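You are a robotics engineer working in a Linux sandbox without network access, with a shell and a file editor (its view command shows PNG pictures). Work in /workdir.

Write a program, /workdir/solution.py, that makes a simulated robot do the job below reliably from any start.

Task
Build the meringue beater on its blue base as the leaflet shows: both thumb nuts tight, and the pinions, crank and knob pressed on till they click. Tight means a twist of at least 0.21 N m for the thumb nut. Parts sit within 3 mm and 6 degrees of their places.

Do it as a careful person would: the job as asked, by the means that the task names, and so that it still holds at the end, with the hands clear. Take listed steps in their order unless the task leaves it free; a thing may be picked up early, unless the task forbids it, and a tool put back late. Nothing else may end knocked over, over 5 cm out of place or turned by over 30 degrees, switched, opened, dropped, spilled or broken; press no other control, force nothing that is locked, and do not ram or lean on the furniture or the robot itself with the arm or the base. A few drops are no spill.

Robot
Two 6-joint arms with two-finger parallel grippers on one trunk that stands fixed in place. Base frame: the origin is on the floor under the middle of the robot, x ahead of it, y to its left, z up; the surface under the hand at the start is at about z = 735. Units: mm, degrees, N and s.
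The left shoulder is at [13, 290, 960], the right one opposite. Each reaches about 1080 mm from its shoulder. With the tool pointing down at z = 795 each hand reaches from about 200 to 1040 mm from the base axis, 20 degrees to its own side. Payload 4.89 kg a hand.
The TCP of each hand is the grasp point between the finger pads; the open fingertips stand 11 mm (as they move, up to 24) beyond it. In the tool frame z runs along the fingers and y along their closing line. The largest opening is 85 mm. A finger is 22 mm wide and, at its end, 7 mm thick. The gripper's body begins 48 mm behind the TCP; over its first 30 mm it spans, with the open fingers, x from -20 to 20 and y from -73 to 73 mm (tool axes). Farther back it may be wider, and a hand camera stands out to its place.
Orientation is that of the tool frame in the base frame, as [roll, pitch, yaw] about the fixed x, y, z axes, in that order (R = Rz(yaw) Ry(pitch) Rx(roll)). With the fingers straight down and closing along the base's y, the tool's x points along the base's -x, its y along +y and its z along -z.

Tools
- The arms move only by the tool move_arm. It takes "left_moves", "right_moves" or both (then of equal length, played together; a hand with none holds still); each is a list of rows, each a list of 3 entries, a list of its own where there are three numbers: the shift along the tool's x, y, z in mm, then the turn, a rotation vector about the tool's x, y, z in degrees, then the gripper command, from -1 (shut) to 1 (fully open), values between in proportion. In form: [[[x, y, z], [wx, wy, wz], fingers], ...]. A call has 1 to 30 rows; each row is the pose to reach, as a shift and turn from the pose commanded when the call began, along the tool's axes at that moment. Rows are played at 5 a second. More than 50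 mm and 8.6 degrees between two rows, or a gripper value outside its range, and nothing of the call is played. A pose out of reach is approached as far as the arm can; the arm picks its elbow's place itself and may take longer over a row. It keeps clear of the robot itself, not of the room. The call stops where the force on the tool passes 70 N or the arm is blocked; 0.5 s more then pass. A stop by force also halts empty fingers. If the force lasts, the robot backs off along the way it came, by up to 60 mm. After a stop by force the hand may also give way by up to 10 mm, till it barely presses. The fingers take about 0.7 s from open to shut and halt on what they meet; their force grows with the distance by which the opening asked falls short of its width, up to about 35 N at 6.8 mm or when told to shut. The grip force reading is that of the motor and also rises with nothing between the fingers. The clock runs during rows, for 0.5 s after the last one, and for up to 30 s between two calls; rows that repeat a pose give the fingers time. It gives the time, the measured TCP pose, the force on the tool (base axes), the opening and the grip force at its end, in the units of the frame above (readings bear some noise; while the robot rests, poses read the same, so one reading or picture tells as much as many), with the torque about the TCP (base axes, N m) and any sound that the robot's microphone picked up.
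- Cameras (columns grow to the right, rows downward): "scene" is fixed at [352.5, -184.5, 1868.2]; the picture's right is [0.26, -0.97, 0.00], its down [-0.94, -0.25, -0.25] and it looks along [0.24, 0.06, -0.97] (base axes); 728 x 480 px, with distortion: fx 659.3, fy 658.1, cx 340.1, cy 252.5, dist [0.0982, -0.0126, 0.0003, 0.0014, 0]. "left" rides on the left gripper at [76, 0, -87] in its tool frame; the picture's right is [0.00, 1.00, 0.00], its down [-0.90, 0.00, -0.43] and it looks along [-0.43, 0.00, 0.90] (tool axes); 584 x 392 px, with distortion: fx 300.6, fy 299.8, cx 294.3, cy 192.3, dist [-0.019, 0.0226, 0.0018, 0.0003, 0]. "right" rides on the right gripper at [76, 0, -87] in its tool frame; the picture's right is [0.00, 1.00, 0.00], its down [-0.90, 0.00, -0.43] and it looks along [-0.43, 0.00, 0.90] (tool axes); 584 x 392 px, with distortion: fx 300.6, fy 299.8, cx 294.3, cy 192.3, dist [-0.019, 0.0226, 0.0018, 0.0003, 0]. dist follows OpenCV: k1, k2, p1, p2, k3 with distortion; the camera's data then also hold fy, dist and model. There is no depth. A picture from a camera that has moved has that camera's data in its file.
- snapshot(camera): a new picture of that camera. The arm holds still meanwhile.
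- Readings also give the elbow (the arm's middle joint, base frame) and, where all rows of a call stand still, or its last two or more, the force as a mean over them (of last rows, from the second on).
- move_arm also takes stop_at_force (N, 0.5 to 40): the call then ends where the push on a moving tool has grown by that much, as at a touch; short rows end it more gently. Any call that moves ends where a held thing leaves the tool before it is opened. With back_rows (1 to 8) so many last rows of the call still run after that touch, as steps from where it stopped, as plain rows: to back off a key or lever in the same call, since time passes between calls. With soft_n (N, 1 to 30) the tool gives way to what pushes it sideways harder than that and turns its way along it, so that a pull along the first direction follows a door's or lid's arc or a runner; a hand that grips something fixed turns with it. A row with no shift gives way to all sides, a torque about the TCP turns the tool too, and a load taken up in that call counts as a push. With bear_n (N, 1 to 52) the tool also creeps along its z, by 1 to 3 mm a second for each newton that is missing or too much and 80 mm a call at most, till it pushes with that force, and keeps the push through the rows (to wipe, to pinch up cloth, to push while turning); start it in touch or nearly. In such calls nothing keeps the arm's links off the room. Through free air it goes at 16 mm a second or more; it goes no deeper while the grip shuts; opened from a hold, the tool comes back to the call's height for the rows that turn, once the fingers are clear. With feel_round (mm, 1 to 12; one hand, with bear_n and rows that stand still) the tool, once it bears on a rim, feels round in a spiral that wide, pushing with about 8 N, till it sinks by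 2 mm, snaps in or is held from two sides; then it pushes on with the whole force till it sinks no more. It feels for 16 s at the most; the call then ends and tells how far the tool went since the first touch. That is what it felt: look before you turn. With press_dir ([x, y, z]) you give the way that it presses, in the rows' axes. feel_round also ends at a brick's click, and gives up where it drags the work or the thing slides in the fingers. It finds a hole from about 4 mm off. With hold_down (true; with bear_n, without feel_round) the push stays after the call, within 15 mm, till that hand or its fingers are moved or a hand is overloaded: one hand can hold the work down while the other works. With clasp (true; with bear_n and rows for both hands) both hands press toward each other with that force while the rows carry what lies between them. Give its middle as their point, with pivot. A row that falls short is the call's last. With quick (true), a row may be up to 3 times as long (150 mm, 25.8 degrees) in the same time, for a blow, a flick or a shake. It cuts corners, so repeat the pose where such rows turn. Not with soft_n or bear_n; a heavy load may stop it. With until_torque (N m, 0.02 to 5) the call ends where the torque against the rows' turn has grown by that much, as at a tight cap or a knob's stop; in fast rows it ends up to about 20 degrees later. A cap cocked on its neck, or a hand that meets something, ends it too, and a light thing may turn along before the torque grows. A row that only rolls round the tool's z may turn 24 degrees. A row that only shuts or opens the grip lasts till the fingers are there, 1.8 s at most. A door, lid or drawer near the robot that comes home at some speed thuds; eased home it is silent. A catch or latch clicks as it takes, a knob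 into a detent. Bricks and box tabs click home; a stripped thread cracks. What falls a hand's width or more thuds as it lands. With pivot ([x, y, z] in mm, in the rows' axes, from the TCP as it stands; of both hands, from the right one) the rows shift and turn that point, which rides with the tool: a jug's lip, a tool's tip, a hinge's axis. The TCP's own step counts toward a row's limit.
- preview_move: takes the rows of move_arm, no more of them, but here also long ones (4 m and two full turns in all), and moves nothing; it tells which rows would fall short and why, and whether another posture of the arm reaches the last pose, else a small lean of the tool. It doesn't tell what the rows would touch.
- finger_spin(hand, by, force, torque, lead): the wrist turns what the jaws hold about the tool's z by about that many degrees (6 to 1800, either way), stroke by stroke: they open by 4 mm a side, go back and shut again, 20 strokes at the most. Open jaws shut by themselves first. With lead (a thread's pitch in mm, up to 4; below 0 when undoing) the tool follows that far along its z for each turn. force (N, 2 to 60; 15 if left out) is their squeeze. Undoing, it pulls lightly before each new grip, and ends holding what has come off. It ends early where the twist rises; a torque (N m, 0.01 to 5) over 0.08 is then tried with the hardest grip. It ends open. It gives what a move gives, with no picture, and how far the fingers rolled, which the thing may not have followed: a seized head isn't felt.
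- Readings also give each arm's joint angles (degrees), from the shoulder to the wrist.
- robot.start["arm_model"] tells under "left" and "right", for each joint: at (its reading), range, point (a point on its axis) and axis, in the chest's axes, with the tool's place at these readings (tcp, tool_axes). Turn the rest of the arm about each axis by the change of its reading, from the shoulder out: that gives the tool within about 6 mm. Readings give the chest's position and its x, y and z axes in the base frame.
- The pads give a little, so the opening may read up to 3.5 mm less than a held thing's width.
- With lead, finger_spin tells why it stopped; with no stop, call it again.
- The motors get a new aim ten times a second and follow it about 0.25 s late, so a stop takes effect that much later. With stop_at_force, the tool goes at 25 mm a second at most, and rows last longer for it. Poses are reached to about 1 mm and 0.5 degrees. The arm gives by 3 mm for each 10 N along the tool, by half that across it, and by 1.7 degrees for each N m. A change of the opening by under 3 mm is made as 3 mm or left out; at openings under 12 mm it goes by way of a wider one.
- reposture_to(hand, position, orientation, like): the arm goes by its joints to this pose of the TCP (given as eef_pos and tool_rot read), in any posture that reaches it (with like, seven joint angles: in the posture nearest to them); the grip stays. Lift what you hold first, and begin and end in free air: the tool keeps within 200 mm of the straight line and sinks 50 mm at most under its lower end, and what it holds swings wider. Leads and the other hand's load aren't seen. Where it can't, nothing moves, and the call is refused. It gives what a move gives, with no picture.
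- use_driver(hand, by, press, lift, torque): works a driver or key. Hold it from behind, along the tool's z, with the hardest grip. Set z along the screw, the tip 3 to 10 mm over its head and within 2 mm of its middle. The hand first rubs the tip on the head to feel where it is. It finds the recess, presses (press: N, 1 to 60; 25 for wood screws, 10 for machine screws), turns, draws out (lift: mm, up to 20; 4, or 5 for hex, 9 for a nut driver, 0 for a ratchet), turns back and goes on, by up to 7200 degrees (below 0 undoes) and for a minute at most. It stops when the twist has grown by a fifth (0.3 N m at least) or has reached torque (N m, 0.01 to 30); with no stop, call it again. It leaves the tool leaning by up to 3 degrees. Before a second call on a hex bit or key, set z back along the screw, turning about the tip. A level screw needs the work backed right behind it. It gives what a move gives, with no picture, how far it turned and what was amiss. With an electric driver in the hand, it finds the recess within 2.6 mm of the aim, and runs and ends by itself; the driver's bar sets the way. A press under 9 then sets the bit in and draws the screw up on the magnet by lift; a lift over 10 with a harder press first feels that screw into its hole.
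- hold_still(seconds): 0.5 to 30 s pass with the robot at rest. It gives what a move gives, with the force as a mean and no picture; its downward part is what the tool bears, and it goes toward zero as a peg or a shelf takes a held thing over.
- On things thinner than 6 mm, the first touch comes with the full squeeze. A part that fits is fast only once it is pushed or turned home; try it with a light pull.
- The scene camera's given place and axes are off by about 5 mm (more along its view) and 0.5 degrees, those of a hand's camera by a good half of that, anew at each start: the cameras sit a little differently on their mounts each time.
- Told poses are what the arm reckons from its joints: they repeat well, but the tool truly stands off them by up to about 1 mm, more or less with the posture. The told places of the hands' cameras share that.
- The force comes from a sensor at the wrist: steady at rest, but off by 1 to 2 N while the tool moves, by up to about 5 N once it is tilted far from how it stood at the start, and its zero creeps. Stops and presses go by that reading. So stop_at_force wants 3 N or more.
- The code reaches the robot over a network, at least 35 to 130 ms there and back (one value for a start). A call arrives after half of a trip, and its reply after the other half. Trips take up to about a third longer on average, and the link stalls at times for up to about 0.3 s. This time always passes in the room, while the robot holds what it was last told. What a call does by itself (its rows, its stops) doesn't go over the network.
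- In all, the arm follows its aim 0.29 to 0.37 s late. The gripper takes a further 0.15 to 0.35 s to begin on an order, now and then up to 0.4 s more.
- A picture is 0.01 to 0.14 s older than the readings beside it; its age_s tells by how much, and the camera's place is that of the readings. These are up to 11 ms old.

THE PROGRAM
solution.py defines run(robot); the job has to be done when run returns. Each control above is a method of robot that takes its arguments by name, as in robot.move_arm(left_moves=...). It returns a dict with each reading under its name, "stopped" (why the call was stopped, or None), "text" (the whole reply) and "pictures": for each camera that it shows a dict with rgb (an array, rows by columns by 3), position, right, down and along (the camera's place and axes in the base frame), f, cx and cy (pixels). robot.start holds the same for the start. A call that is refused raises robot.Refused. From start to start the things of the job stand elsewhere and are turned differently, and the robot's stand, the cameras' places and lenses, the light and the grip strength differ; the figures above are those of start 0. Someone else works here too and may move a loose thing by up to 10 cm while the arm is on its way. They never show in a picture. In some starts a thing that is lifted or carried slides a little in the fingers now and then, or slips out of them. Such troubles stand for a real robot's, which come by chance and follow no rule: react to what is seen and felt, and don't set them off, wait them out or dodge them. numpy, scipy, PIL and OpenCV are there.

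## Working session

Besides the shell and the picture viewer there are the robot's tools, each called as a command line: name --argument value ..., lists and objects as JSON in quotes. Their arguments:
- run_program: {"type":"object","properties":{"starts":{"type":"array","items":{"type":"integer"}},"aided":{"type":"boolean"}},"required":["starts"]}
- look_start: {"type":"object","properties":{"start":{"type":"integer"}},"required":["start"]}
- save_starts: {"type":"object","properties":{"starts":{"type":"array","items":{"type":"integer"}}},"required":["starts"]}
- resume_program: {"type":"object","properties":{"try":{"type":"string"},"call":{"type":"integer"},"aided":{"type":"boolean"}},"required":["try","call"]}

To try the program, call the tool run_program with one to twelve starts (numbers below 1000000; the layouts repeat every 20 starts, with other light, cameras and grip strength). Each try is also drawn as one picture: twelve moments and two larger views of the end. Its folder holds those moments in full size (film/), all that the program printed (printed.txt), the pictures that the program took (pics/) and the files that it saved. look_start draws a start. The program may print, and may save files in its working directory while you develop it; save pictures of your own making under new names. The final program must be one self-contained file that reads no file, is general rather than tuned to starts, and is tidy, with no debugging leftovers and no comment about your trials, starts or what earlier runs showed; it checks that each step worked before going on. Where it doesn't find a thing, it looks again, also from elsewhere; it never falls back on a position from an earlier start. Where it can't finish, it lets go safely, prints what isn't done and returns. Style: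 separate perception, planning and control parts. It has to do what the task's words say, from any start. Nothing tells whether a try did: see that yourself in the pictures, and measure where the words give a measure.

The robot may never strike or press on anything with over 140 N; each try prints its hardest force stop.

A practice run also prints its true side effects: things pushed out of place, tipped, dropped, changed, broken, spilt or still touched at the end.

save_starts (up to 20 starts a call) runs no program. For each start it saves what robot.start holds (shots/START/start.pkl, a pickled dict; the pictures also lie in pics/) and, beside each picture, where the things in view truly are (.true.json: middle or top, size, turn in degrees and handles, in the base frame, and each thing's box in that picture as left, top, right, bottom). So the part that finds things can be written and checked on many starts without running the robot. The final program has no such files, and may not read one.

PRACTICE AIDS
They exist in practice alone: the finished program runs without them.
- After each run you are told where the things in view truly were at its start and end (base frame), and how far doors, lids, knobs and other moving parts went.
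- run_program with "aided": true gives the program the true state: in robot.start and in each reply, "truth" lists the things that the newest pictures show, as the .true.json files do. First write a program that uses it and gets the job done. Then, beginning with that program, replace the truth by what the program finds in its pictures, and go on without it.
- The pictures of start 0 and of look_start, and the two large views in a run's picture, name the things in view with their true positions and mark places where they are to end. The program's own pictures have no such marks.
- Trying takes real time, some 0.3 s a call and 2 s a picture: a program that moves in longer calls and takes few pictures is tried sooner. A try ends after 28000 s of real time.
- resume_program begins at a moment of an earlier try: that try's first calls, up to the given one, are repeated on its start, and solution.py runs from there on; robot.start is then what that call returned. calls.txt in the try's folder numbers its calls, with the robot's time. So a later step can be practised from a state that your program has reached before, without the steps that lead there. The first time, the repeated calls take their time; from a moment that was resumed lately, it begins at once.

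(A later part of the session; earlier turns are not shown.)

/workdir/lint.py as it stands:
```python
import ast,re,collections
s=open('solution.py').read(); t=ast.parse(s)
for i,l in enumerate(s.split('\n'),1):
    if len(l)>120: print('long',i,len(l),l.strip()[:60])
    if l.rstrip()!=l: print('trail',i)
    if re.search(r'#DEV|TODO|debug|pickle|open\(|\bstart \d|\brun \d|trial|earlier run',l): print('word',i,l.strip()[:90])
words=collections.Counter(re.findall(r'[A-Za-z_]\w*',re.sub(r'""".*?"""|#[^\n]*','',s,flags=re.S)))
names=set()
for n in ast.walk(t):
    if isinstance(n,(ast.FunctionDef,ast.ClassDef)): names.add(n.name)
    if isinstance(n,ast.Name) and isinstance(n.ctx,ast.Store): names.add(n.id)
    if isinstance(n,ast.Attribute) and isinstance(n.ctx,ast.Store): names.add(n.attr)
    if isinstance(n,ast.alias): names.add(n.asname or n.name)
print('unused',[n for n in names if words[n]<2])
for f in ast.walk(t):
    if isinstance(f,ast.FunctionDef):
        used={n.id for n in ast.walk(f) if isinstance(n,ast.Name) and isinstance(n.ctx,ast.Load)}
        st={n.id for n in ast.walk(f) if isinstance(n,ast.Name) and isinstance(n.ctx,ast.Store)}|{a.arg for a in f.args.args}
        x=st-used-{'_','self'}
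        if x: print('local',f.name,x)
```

run_program --starts '[269,270,272,274,275,276,277,279,285,286,291,281]'

```text
start 269: the program ran to its end; ended at 1273 s after 428 calls; force stops 0; side effects: none; picture: runs/037_start269/film.png
truly, at the start (base frame, mm): beater base middle [811.0, -37.0, 829.0], turned -80.0 degrees; beater jar middle [523.0, 72.0, 791.0], turned 25.0 degrees; jar seal middle [754.0, 163.0, 741.0], turned -91.0 degrees; gear deck middle [836.0, -302.0, 752.0], turned 85.0 degrees; beater whisk middle [681.0, 56.0, 805.0], turned 113.0 degrees; beater whisk middle [607.0, 338.0, 805.0], turned 139.0 degrees; red drive gear middle [641.0, -146.0, 763.0], turned 88.0 degrees; gear bridge middle [715.0, -299.0, 754.0], turned -89.0 degrees; brass pinion middle [649.0, 38.0, 743.0], turned 136.0 degrees; brass pinion middle [593.0, -41.0, 743.0], turned 153.0 degrees; thumb nut middle [552.0, -199.0, 743.0], turned -2.0 degrees; thumb nut middle [493.0, -146.0, 743.0], turned 168.0 degrees; beater crank middle [619.0, -359.0, 744.0], turned -32.0 degrees; wooden crank knob middle [450.0, 207.0, 746.0], turned 44.0 degrees; whisk rack middle [785.0, 305.0, 800.0], turned -90.0 degrees; gear block middle [637.0, -225.0, 744.0], turned -90.0 degrees
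truly, at the end (base frame, mm): beater base middle [811.0, -37.0, 829.0], turned -80.0 degrees; beater jar middle [812.0, -37.0, 806.0], turned 20.0 degrees; jar seal middle [812.0, -37.0, 860.0], turned -92.0 degrees; gear deck middle [811.0, -37.0, 884.0], turned -80.0 degrees; beater whisk middle [796.0, -18.0, 829.0], turned 47.0 degrees; beater whisk middle [803.0, -60.0, 829.0], turned 154.0 degrees; red drive gear middle [831.0, -34.0, 897.0], turned 10.0 degrees; gear bridge middle [823.0, -35.0, 904.0], turned -80.0 degrees; brass pinion middle [803.0, -60.0, 891.0], turned 87.0 degrees; brass pinion middle [796.0, -18.0, 891.0], turned 148.0 degrees; thumb nut middle [825.0, -118.0, 915.0], turned 70.0 degrees; thumb nut middle [797.0, 44.0, 915.0], turned 136.0 degrees; beater crank middle [836.0, -58.0, 924.0], turned -79.0 degrees; wooden crank knob middle [840.0, -83.0, 936.0], turned 157.0 degrees
The beater is built.

start 270: the program ran to its end; ended at 1412 s after 488 calls; force stops 0; side effects: none; picture: runs/037_start270/film.png
truly, at the start (base frame, mm): beater base middle [654.0, -58.0, 829.0], turned -91.0 degrees; beater jar middle [575.0, 158.0, 791.0], turned -88.0 degrees; jar seal middle [745.0, 157.0, 741.0], turned -97.0 degrees; gear deck middle [738.0, -290.0, 752.0], turned -86.0 degrees; beater whisk middle [763.0, 336.0, 805.0], turned -19.0 degrees; beater whisk middle [817.0, 218.0, 805.0], turned 123.0 degrees; red drive gear middle [429.0, -380.0, 763.0], turned -58.0 degrees; gear bridge middle [623.0, -293.0, 754.0], turned -90.0 degrees; brass pinion middle [771.0, 18.0, 743.0], turned -7.0 degrees; brass pinion middle [551.0, -9.0, 743.0], turned -47.0 degrees; thumb nut middle [416.0, 202.0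, 743.0], turned -32.0 degrees; thumb nut middle [421.0, -203.0, 743.0], turned 62.0 degrees; beater crank middle [502.0, -339.0, 744.0], turned -85.0 degrees; wooden crank knob middle [532.0, -145.0, 746.0], turned -107.0 degrees; gear block middle [537.0, -225.0, 744.0], turned -90.0 degrees; bridge rest middle [618.0, -293.0, 743.0], turned -90.0 degrees
truly, at the end (base frame, mm): beater base middle [654.0, -58.0, 829.0], turned -91.0 degrees; beater jar middle [653.0, -57.0, 806.0], turned -116.0 degrees; jar seal middle [653.0, -58.0, 860.0], turned -169.0 degrees; gear deck middle [655.0, -57.0, 884.0], turned -91.0 degrees; beater whisk middle [643.0, -78.0, 829.0], turned -124.0 degrees; beater whisk middle [644.0, -36.0, 829.0], turned 144.0 degrees; red drive gear middle [675.0, -58.0, 897.0], turned -55.0 degrees; gear bridge middle [666.0, -58.0, 904.0], turned -91.0 degrees; brass pinion middle [644.0, -36.0, 891.0], turned 35.0 degrees; brass pinion middle [643.0, -78.0, 891.0], turned -59.0 degrees; thumb nut middle [655.0, 24.0, 915.0], turned -48.0 degrees; thumb nut middle [653.0, -140.0, 915.0], turned 111.0 degrees; beater crank middle [675.0, -81.0, 924.0], turned -90.0 degrees; wooden crank knob middle [675.0, -106.0, 937.0], turned 163.0 degrees
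The beater is built.

start 272: the program ran to its end; ended at 1418 s after 465 calls; force stops 0; side effects: none; picture: runs/037_start272/film.png
truly, at the start (base frame, mm): beater base middle [682.0, -56.0, 829.0], turned -87.0 degrees; beater jar middle [468.0, 53.0, 791.0], turned 98.0 degrees; jar seal middle [744.0, 152.0, 741.0], turned -102.0 degrees; gear deck middle [738.0, -295.0, 752.0], turned -94.0 degrees; beater whisk middle [464.0, 276.0, 805.0], turned -80.0 degrees; beater whisk middle [667.0, 191.0, 805.0], turned 107.0 degrees; red drive gear middle [401.0, -252.0, 763.0], turned -173.0 degrees; gear bridge middle [615.0, -290.0, 754.0], turned -93.0 degrees; brass pinion middle [788.0, -82.0, 743.0], turned -123.0 degrees; brass pinion middle [512.0, -83.0, 743.0], turned 50.0 degrees; thumb nut middle [559.0, 54.0, 743.0], turned -89.0 degrees; thumb nut middle [380.0, -92.0, 743.0], turned 124.0 degrees; beater crank middle [478.0, -317.0, 744.0], turned 7.0 degrees; wooden crank knob middle [484.0, 402.0, 746.0], turned 22.0 degrees; whisk rack middle [685.0, 305.0, 800.0], turned -90.0 degrees; bridge rest middle [609.0, -290.0, 743.0], turned -93.0 degrees
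truly, at the end (base frame, mm): beater base middle [682.0, -56.0, 829.0], turned -87.0 degrees; beater jar middle [681.0, -56.0, 806.0], turned 91.0 degrees; jar seal middle [681.0, -57.0, 860.0], turned 176.0 degrees; gear deck middle [682.0, -56.0, 884.0], turned -87.0 degrees; beater whisk middle [670.0, -36.0, 829.0], turned -101.0 degrees; beater whisk middle [672.0, -77.0, 829.0], turned 86.0 degrees; red drive gear middle [702.0, -55.0, 897.0], turned -117.0 degrees; gear bridge middle [694.0, -55.0, 904.0], turned -87.0 degrees; brass pinion middle [672.0, -77.0, 891.0], turned -167.0 degrees; brass pinion middle [670.0, -36.0, 891.0], turned 102.0 degrees; thumb nut middle [686.0, -138.0, 915.0], turned 27.0 degrees; thumb nut middle [677.0, 26.0, 915.0], turned 106.0 degrees; beater crank middle [704.0, -79.0, 924.0], turned -87.0 degrees; wooden crank knob middle [705.0, -104.0, 937.0], turned 95.0 degrees
The beater is built.

start 274: the program ran to its end; ended at 1517 s after 519 calls; force stops 0; side effects: none; picture: runs/037_start274/film.png
truly, at the start (base frame, mm): beater base middle [577.0, -109.0, 829.0], turned 162.0 degrees; beater jar middle [631.0, 69.0, 791.0], turned -100.0 degrees; jar seal middle [784.0, 74.0, 741.0], turned -72.0 degrees; gear deck middle [791.0, -269.0, 752.0], turned -95.0 degrees; beater whisk middle [751.0, 28.0, 755.0], turned 166.0 degrees; beater whisk middle [528.0, 154.0, 805.0], turned 73.0 degrees; red drive gear middle [674.0, -501.0, 763.0], turned 167.0 degrees; gear bridge middle [681.0, -331.0, 754.0], turned -93.0 degrees; brass pinion middle [786.0, -36.0, 743.0], turned 14.0 degrees; brass pinion middle [472.0, -341.0, 743.0], turned 158.0 degrees; thumb nut middle [516.0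, -235.0, 743.0], turned -4.0 degrees; thumb nut middle [520.0, 61.0, 743.0], turned -176.0 degrees; beater crank middle [538.0, -350.0, 744.0], turned 179.0 degrees; wooden crank knob middle [706.0, 377.0, 746.0], turned 144.0 degrees; gear block middle [587.0, -275.0, 744.0], turned -90.0 degrees; bridge rest middle [676.0, -331.0, 743.0], turned -93.0 degrees
truly, at the end (base frame, mm): beater base middle [577.0, -109.0, 829.0], turned 162.0 degrees; beater jar middle [577.0, -109.0, 806.0], turned -103.0 degrees; jar seal middle [576.0, -109.0, 861.0], turned -98.0 degrees; gear deck middle [578.0, -109.0, 884.0], turned 162.0 degrees; beater whisk middle [562.0, -91.0, 829.0], turned -63.0 degrees; beater whisk middle [602.0, -104.0, 829.0], turned 119.0 degrees; red drive gear middle [571.0, -128.0, 897.0], turned -108.0 degrees; gear bridge middle [574.0, -120.0, 904.0], turned 162.0 degrees; brass pinion middle [602.0, -104.0, 891.0], turned -11.0 degrees; brass pinion middle [562.0, -91.0, 891.0], turned -178.0 degrees; thumb nut middle [499.0, -83.0, 915.0], turned -60.0 degrees; thumb nut middle [655.0, -134.0, 915.0], turned -168.0 degrees; beater crank middle [548.0, -120.0, 924.0], turned 162.0 degrees; wooden crank knob middle [524.0, -113.0, 936.0], turned 132.0 degrees
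The beater is built.

start 275: the program ran to its end; ended at 1552 s after 532 calls; force stops 0; side effects: none; picture: runs/037_start275/film.png
truly, at the start (base frame, mm): beater base middle [769.0, -30.0, 829.0], turned -94.0 degrees; beater jar middle [649.0, 157.0, 791.0], turned 174.0 degrees; jar seal middle [783.0, 155.0, 741.0], turned -92.0 degrees; gear deck middle [839.0, -299.0, 752.0], turned -90.0 degrees; beater whisk middle [766.0, 136.0, 805.0], turned -105.0 degrees; beater whisk middle [644.0, 351.0, 805.0], turned -155.0 degrees; red drive gear middle [650.0, -96.0, 763.0], turned -8.0 degrees; gear bridge middle [734.0, -278.0, 754.0], turned -90.0 degrees; brass pinion middle [709.0, 268.0, 743.0], turned 145.0 degrees; brass pinion middle [437.0, 118.0, 743.0], turned -90.0 degrees; thumb nut middle [662.0, -283.0, 743.0], turned -26.0 degrees; thumb nut middle [515.0, 157.0, 743.0], turned 127.0 degrees; beater crank middle [604.0, -384.0, 744.0], turned -129.0 degrees; wooden crank knob middle [660.0, -29.0, 746.0], turned 96.0 degrees; gear block middle [637.0, -225.0, 744.0], turned -90.0 degrees; bridge rest middle [728.0, -278.0, 743.0], turned -90.0 degrees
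truly, at the end (base frame, mm): beater base middle [769.0, -29.0, 829.0], turned -94.0 degrees; beater jar middle [769.0, -30.0, 806.0], turned 159.0 degrees; gear deck middle [768.0, -29.0, 884.0], turned -94.0 degrees; beater whisk middle [755.0, -49.0, 829.0], turned -69.0 degrees; beater whisk middle [758.0, -8.0, 829.0], turned -155.0 degrees; red drive gear middle [788.0, -31.0, 897.0], turned 9.0 degrees; gear bridge middle [780.0, -30.0, 904.0], turned -94.0 degrees; brass pinion middle [755.0, -49.0, 891.0], turned 149.0 degrees; brass pinion middle [759.0, -8.0, 891.0], turned -156.0 degrees; thumb nut middle [763.0, -111.0, 915.0], turned 83.0 degrees; thumb nut middle [775.0, 52.0, 915.0], turned 80.0 degrees; beater crank middle [786.0, -55.0, 924.0], turned -95.0 degrees; wooden crank knob middle [783.0, -80.0, 936.0], turned -85.0 degrees
Trouble: the whisk slipped out of the fingers.
Trouble: the deck slipped out of the fingers.
The beater is built.

start 276: the program ran to its end; ended at 1403 s after 457 calls; force stops 0; side effects: none; picture: runs/037_start276/film.png
truly, at the start (base frame, mm): beater base middle [775.0, -82.0, 829.0], turned -90.0 degrees; beater jar middle [462.0, -72.0, 791.0], turned 98.0 degrees; jar seal middle [744.0, 105.0, 741.0], turned 101.0 degrees; gear deck middle [847.0, -301.0, 752.0], turned -87.0 degrees; beater whisk middle [755.0, 370.0, 805.0], turned 116.0 degrees; beater whisk middle [803.0, 72.0, 805.0], turned 129.0 degrees; red drive gear middle [628.0, -182.0, 763.0], turned 23.0 degrees; gear bridge middle [727.0, -366.0, 754.0], turned -84.0 degrees; brass pinion middle [606.0, 1.0, 743.0], turned -4.0 degrees; brass pinion middle [566.0, -64.0, 743.0], turned 117.0 degrees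; thumb nut middle [596.0, -385.0, 743.0], turned 66.0 degrees; thumb nut middle [885.0, -31.0, 743.0], turned -139.0 degrees; beater crank middle [492.0, -310.0, 744.0], turned 94.0 degrees; wooden crank knob middle [599.0, 172.0, 746.0], turned 35.0 degrees; gear block middle [637.0, -275.0, 744.0], turned -90.0 degrees; whisk rack middle [785.0, 255.0, 800.0], turned -90.0 degrees
truly, at the end (base frame, mm): beater base middle [775.0, -82.0, 829.0], turned -90.0 degrees; beater jar middle [776.0, -81.0, 806.0], turned 102.0 degrees; jar seal middle [776.0, -81.0, 860.0], turned 98.0 degrees; gear deck middle [776.0, -82.0, 884.0], turned -90.0 degrees; beater whisk middle [764.0, -61.0, 829.0], turned 45.0 degrees; beater whisk middle [763.0, -103.0, 829.0], turned 94.0 degrees; red drive gear middle [796.0, -82.0, 897.0], turned -30.0 degrees; gear bridge middle [787.0, -81.0, 904.0], turned -90.0 degrees; brass pinion middle [763.0, -103.0, 891.0], turned 10.0 degrees; brass pinion middle [764.0, -61.0, 891.0], turned 74.0 degrees; thumb nut middle [775.0, 0.0, 915.0], turned 95.0 degrees; thumb nut middle [775.0, -164.0, 915.0], turned -98.0 degrees; beater crank middle [796.0, -106.0, 924.0], turned -90.0 degrees; wooden crank knob middle [795.0, -131.0, 937.0], turned -91.0 degrees
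The beater is built.

start 277: the program ran to its end; ended at 1553 s after 515 calls; force stops 0; side effects: none; picture: runs/037_start277/film.png
truly, at the start (base frame, mm): beater base middle [755.0, -39.0, 829.0], turned -88.0 degrees; beater jar middle [464.0, 4.0, 791.0], turned 93.0 degrees; jar seal middle [799.0, 146.0, 741.0], turned -86.0 degrees; gear deck middle [791.0, -262.0, 752.0], turned -87.0 degrees; beater whisk middle [537.0, 238.0, 805.0], turned -7.0 degrees; beater whisk middle [803.0, 167.0, 805.0], turned -180.0 degrees; red drive gear middle [465.0, -282.0, 763.0], turned 78.0 degrees; gear bridge middle [672.0, -309.0, 754.0], turned -83.0 degrees; brass pinion middle [599.0, 17.0, 743.0], turned 94.0 degrees; brass pinion middle [456.0, 113.0, 743.0], turned 134.0 degrees; thumb nut middle [630.0, 74.0, 743.0], turned -6.0 degrees; thumb nut middle [550.0, -134.0, 743.0], turned -26.0 degrees; beater crank middle [677.0, -495.0, 744.0], turned -63.0 degrees; wooden crank knob middle [630.0, 316.0, 746.0], turned 131.0 degrees; bridge rest middle [667.0, -310.0, 743.0], turned -83.0 degrees; gear block middle [587.0, -225.0, 744.0], turned -90.0 degrees
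truly, at the end (base frame, mm): beater base middle [755.0, -39.0, 829.0], turned -88.0 degrees; beater jar middle [756.0, -38.0, 806.0], turned 96.0 degrees; jar seal middle [756.0, -38.0, 860.0], turned -98.0 degrees; gear deck middle [756.0, -39.0, 884.0], turned -88.0 degrees; beater whisk middle [744.0, -19.0, 829.0], turned -32.0 degrees; beater whisk middle [745.0, -60.0, 829.0], turned 152.0 degrees; red drive gear middle [776.0, -38.0, 897.0], turned 140.0 degrees; gear bridge middle [767.0, -38.0, 904.0], turned -88.0 degrees; brass pinion middle [745.0, -60.0, 891.0], turned 92.0 degrees; brass pinion middle [744.0, -19.0, 891.0], turned 125.0 degrees; thumb nut middle [758.0, -121.0, 915.0], turned 85.0 degrees; thumb nut middle [752.0, 43.0, 915.0], turned -131.0 degrees; beater crank middle [777.0, -61.0, 924.0], turned -85.0 degrees; wooden crank knob middle [779.0, -86.0, 937.0], turned -147.0 degrees
The beater is built.

start 279: the program ran to its end; ended at 1481 s after 492 calls; force stops 0; side effects: none; picture: runs/037_start279/film.png
truly, at the start (base frame, mm): beater base middle [690.0, -52.0, 829.0], turned -94.0 degrees; beater jar middle [451.0, 226.0, 791.0], turned -159.0 degrees; jar seal middle [699.0, 144.0, 741.0], turned -104.0 degrees; gear deck middle [779.0, -391.0, 752.0], turned -110.0 degrees; beater whisk middle [590.0, 197.0, 805.0], turned -174.0 degrees; beater whisk middle [461.0, 69.0, 805.0], turned -159.0 degrees; red drive gear middle [443.0, -375.0, 763.0], turned -177.0 degrees; gear bridge middle [627.0, -308.0, 754.0], turned -79.0 degrees; brass pinion middle [565.0, 93.0, 743.0], turned -110.0 degrees; brass pinion middle [539.0, -114.0, 743.0], turned -161.0 degrees; thumb nut middle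 [391.0, -107.0, 743.0], turned 100.0 degrees; thumb nut middle [486.0, -64.0, 743.0], turned -169.0 degrees; beater crank middle [443.0, -265.0, 744.0], turned -46.0 degrees; wooden crank knob middle [544.0, 26.0, 746.0], turned 104.0 degrees; bridge rest middle [622.0, -309.0, 743.0], turned -79.0 degrees; gear block middle [537.0, -225.0, 744.0], turned -90.0 degrees
truly, at the end (base frame, mm): beater base middle [690.0, -52.0, 829.0], turned -94.0 degrees; beater jar middle [690.0, -52.0, 806.0], turned 167.0 degrees; jar seal middle [690.0, -52.0, 861.0], turned 28.0 degrees; gear deck middle [691.0, -52.0, 884.0], turned -94.0 degrees; beater whisk middle [677.0, -72.0, 829.0], turned 61.0 degrees; beater whisk middle [681.0, -30.0, 829.0], turned -166.0 degrees; red drive gear middle [711.0, -54.0, 897.0], turned -76.0 degrees; gear bridge middle [702.0, -53.0, 904.0], turned -94.0 degrees; brass pinion middle [677.0, -72.0, 891.0], turned -144.0 degrees; brass pinion middle [681.0, -30.0, 891.0], turned -118.0 degrees; thumb nut middle [696.0, 30.0, 915.0], turned 43.0 degrees; thumb nut middle [684.0, -134.0, 915.0], turned -142.0 degrees; beater crank middle [710.0, -78.0, 924.0], turned -93.0 degrees; wooden crank knob middle [708.0, -103.0, 937.0], turned -170.0 degrees
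Trouble: the gear has moved.
Trouble: the gear cannot be taken that way.
The beater is built.

start 285: the program ran to its end; ended at 1612 s after 550 calls; force stops 0; side effects: none; picture: runs/037_start285/film.png
truly, at the start (base frame, mm): beater base middle [806.0, -86.0, 829.0], turned -83.0 degrees; beater jar middle [647.0, 317.0, 791.0], turned 111.0 degrees; jar seal middle [835.0, 111.0, 741.0], turned -99.0 degrees; gear deck middle [888.0, -359.0, 752.0], turned -84.0 degrees; beater whisk middle [710.0, 170.0, 805.0], turned -161.0 degrees; beater whisk middle [878.0, 35.0, 759.0], turned 52.0 degrees; red drive gear middle [516.0, -167.0, 763.0], turned 131.0 degrees; gear bridge middle [781.0, -340.0, 754.0], turned -90.0 degrees; brass pinion middle [694.0, -72.0, 743.0], turned -25.0 degrees; brass pinion middle [607.0, -138.0, 743.0], turned 130.0 degrees; thumb nut middle [648.0, -388.0, 743.0], turned 168.0 degrees; thumb nut middle [580.0, -39.0, 743.0], turned 38.0 degrees; beater crank middle [575.0, -287.0, 744.0], turned 88.0 degrees; wooden crank knob middle [670.0, 92.0, 746.0], turned 74.0 degrees; gear block middle [687.0, -275.0, 744.0], turned -90.0 degrees; bridge rest middle [775.0, -340.0, 743.0], turned -90.0 degrees
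truly, at the end (base frame, mm): beater base middle [806.0, -86.0, 829.0], turned -83.0 degrees; beater jar middle [807.0, -85.0, 806.0], turned 77.0 degrees; jar seal middle [807.0, -85.0, 860.0], turned -60.0 degrees; gear deck middle [806.0, -86.0, 884.0], turned -83.0 degrees; beater whisk middle [791.0, -67.0, 829.0], turned 153.0 degrees; beater whisk middle [797.0, -109.0, 829.0], turned 80.0 degrees; red drive gear middle [826.0, -84.0, 897.0], turned 126.0 degrees; gear bridge middle [817.0, -85.0, 904.0], turned 97.0 degrees; brass pinion middle [797.0, -109.0, 891.0], turned -79.0 degrees; brass pinion middle [791.0, -67.0, 891.0], turned 160.0 degrees; thumb nut middle [796.0, -5.0, 915.0], turned 154.0 degrees; thumb nut middle [816.0, -167.0, 915.0], turned 39.0 degrees; beater crank middle [829.0, -108.0, 924.0], turned -83.0 degrees; wooden crank knob middle [832.0, -134.0, 936.0], turned -176.0 degrees
Trouble: the seal slipped out of the fingers.
Trouble: the deck slipped out of the fingers.
Trouble: the deck has moved.
Trouble: the bridge slipped out of the fingers.
The beater is built.

start 286: the program ran to its end; ended at 2102 s after 667 calls; force stops 0; side effects: none; picture: runs/037_start286/film.png
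truly, at the start (base frame, mm): beater base middle [768.0, -48.0, 829.0], turned -144.0 degrees; beater jar middle [700.0, 138.0, 791.0], turned -90.0 degrees; jar seal middle [840.0, 151.0, 741.0], turned -96.0 degrees; gear deck middle [840.0, -285.0, 752.0], turned -90.0 degrees; beater whisk middle [697.0, 286.0, 805.0], turned -106.0 degrees; beater whisk middle [708.0, 385.0, 805.0], turned 117.0 degrees; red drive gear middle [519.0, -230.0, 763.0], turned 137.0 degrees; gear bridge middle [731.0, -290.0, 754.0], turned -90.0 degrees; brass pinion middle [583.0, -94.0, 743.0], turned -179.0 degrees; brass pinion middle [637.0, 294.0, 743.0], turned 56.0 degrees; thumb nut middle [512.0, -93.0, 743.0], turned -149.0 degrees; thumb nut middle [529.0, 17.0, 743.0], turned 1.0 degrees; beater crank middle [571.0, -355.0, 744.0], turned 76.0 degrees; wooden crank knob middle [551.0, 180.0, 746.0], turned -138.0 degrees; bridge rest middle [725.0, -290.0, 743.0], turned -90.0 degrees; whisk rack middle [785.0, 305.0, 800.0], turned -90.0 degrees
truly, at the end (base frame, mm): beater base middle [768.0, -48.0, 829.0], turned -144.0 degrees; beater jar middle [769.0, -47.0, 806.0], turned -95.0 degrees; jar seal middle [769.0, -47.0, 860.0], turned 153.0 degrees; gear deck middle [769.0, -48.0, 884.0], turned -144.0 degrees; beater whisk middle [779.0, -26.0, 829.0], turned -146.0 degrees; beater whisk middle [745.0, -51.0, 829.0], turned 155.0 degrees; red drive gear middle [780.0, -65.0, 897.0], turned 78.0 degrees; gear bridge middle [775.0, -58.0, 904.0], turned -145.0 degrees; brass pinion middle [779.0, -26.0, 891.0], turned -12.0 degrees; brass pinion middle [745.0, -51.0, 891.0], turned 155.0 degrees; thumb nut middle [835.0, 0.0, 915.0], turned -170.0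 degrees; thumb nut middle [702.0, -95.0, 915.0], turned -25.0 degrees; beater crank middle [759.0, -78.0, 923.0], turned -147.0 degrees; wooden crank knob middle [738.0, -92.0, 936.0], turned 150.0 degrees
Trouble: the pinion slipped out of the fingers.
Trouble: the pinion slipped out of the fingers.
Trouble: the pinion slipped out of the fingers.
Trouble: the pinion slipped out of the fingers.
Trouble: the pinion slipped out of the fingers.
Trouble: the bridge slipped out of the fingers.
Trouble: the crank slipped out of the fingers.
Trouble: the knob slipped out of the fingers.
The beater is built.

start 291: the program ran to its end; ended at 1540 s after 509 calls; force stops 0; side effects: none; picture: runs/037_start291/film.png
truly, at the start (base frame, mm): beater base middle [878.0, -99.0, 829.0], turned -87.0 degrees; beater jar middle [635.0, -132.0, 791.0], turned -174.0 degrees; jar seal middle [942.0, 101.0, 741.0], turned -171.0 degrees; gear deck middle [942.0, -329.0, 752.0], turned -97.0 degrees; beater whisk middle [787.0, 216.0, 753.0], turned 112.0 degrees; beater whisk middle [798.0, 286.0, 805.0], turned -138.0 degrees; red drive gear middle [637.0, -1.0, 763.0], turned -57.0 degrees; gear bridge middle [831.0, -340.0, 754.0], turned -90.0 degrees; brass pinion middle [639.0, 148.0, 743.0], turned 159.0 degrees; brass pinion middle [993.0, -144.0, 743.0], turned -116.0 degrees; thumb nut middle [763.0, 92.0, 743.0], turned -98.0 degrees; thumb nut middle [690.0, 87.0, 743.0], turned 24.0 degrees; beater crank middle [724.0, -364.0, 744.0], turned -45.0 degrees; wooden crank knob middle [843.0, 61.0, 746.0], turned -91.0 degrees; gear block middle [737.0, -275.0, 744.0], turned -90.0 degrees; bridge rest middle [825.0, -340.0, 743.0],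 turned -90.0 degrees
truly, at the end (base frame, mm): beater base middle [847.0, -105.0, 829.0], turned -88.0 degrees; beater jar middle [847.0, -104.0, 806.0], turned -127.0 degrees; jar seal middle [847.0, -104.0, 860.0], turned 159.0 degrees; gear deck middle [847.0, -104.0, 884.0], turned -88.0 degrees; beater whisk middle [837.0, -125.0, 829.0], turned 6.0 degrees; beater whisk middle [835.0, -84.0, 829.0], turned -146.0 degrees; red drive gear middle [867.0, -104.0, 897.0], turned -72.0 degrees; gear bridge middle [858.0, -104.0, 904.0], turned -88.0 degrees; brass pinion middle [835.0, -84.0, 891.0], turned -143.0 degrees; brass pinion middle [837.0, -125.0, 891.0], turned -97.0 degrees; thumb nut middle [850.0, -187.0, 915.0], turned -35.0 degrees; thumb nut middle [843.0, -23.0, 915.0], turned 35.0 degrees; beater crank middle [868.0, -128.0, 924.0], turned -87.0 degrees; wooden crank knob middle [868.0, -154.0, 936.0], turned 142.0 degrees
Trouble: the jar has moved.
The beater is built.

start 281: the program ran to its end; ended at 1492 s after 509 calls; force stops 0; side effects: none; picture: runs/037_start281/film.png
truly, at the start (base frame, mm): beater base middle [760.0, -109.0, 829.0], turned -90.0 degrees; beater jar middle [588.0, 114.0, 791.0], turned 51.0 degrees; jar seal middle [673.0, 345.0, 741.0], turned 0.0 degrees; gear deck middle [845.0, -336.0, 752.0], turned -87.0 degrees; beater whisk middle [902.0, 261.0, 805.0], turned 164.0 degrees; beater whisk middle [721.0, 367.0, 753.0], turned -66.0 degrees; red drive gear middle [556.0, -164.0, 763.0], turned -176.0 degrees; gear bridge middle [731.0, -340.0, 754.0], turned -90.0 degrees; brass pinion middle [655.0, -335.0, 743.0], turned 164.0 degrees; brass pinion middle [548.0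, -66.0, 743.0], turned -99.0 degrees; thumb nut middle [872.0, -55.0, 743.0], turned 76.0 degrees; thumb nut middle [561.0, -284.0, 743.0], turned 29.0 degrees; beater crank middle [487.0, -275.0, 744.0], turned -76.0 degrees; wooden crank knob middle [840.0, 58.0, 746.0], turned 135.0 degrees; bridge rest middle [725.0, -340.0, 743.0], turned -90.0 degrees; gear block middle [637.0, -275.0, 744.0], turned -90.0 degrees
truly, at the end (base frame, mm): beater base middle [760.0, -109.0, 829.0], turned -90.0 degrees; beater jar middle [761.0, -110.0, 806.0], turned 26.0 degrees; jar seal middle [761.0, -110.0, 860.0], turned -12.0 degrees; gear deck middle [761.0, -109.0, 884.0], turned -90.0 degrees; beater whisk middle [749.0, -88.0, 829.0], turned 166.0 degrees; beater whisk middle [749.0, -130.0, 829.0], turned -163.0 degrees; red drive gear middle [780.0, -110.0, 897.0], turned 167.0 degrees; gear bridge middle [772.0, -109.0, 904.0], turned -89.0 degrees; brass pinion middle [749.0, -130.0, 891.0], turned -84.0 degrees; brass pinion middle [749.0, -88.0, 891.0], turned -16.0 degrees; thumb nut middle [761.0, -191.0, 915.0], turned -110.0 degrees; thumb nut middle [760.0, -27.0, 915.0], turned -8.0 degrees; beater crank middle [780.0, -133.0, 924.0], turned -89.0 degrees; wooden crank knob middle [781.0, -159.0, 937.0], turned -179.0 degrees
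The beater is built.
```

```bash
cd /workdir && cmp solution.py tmp/final_b.py && echo same && python3 lint.py; wc -l solution.py; ls src
```

```text
same
unused ['__call__']
2608 solution.py
00_head.py
10_geometry.py
20_parts.py
30_vision.py
35_survey.py
36_fallen.py
37_scene.py
40_planning.py
45_moves.py
50_control.py
60_job.py
```

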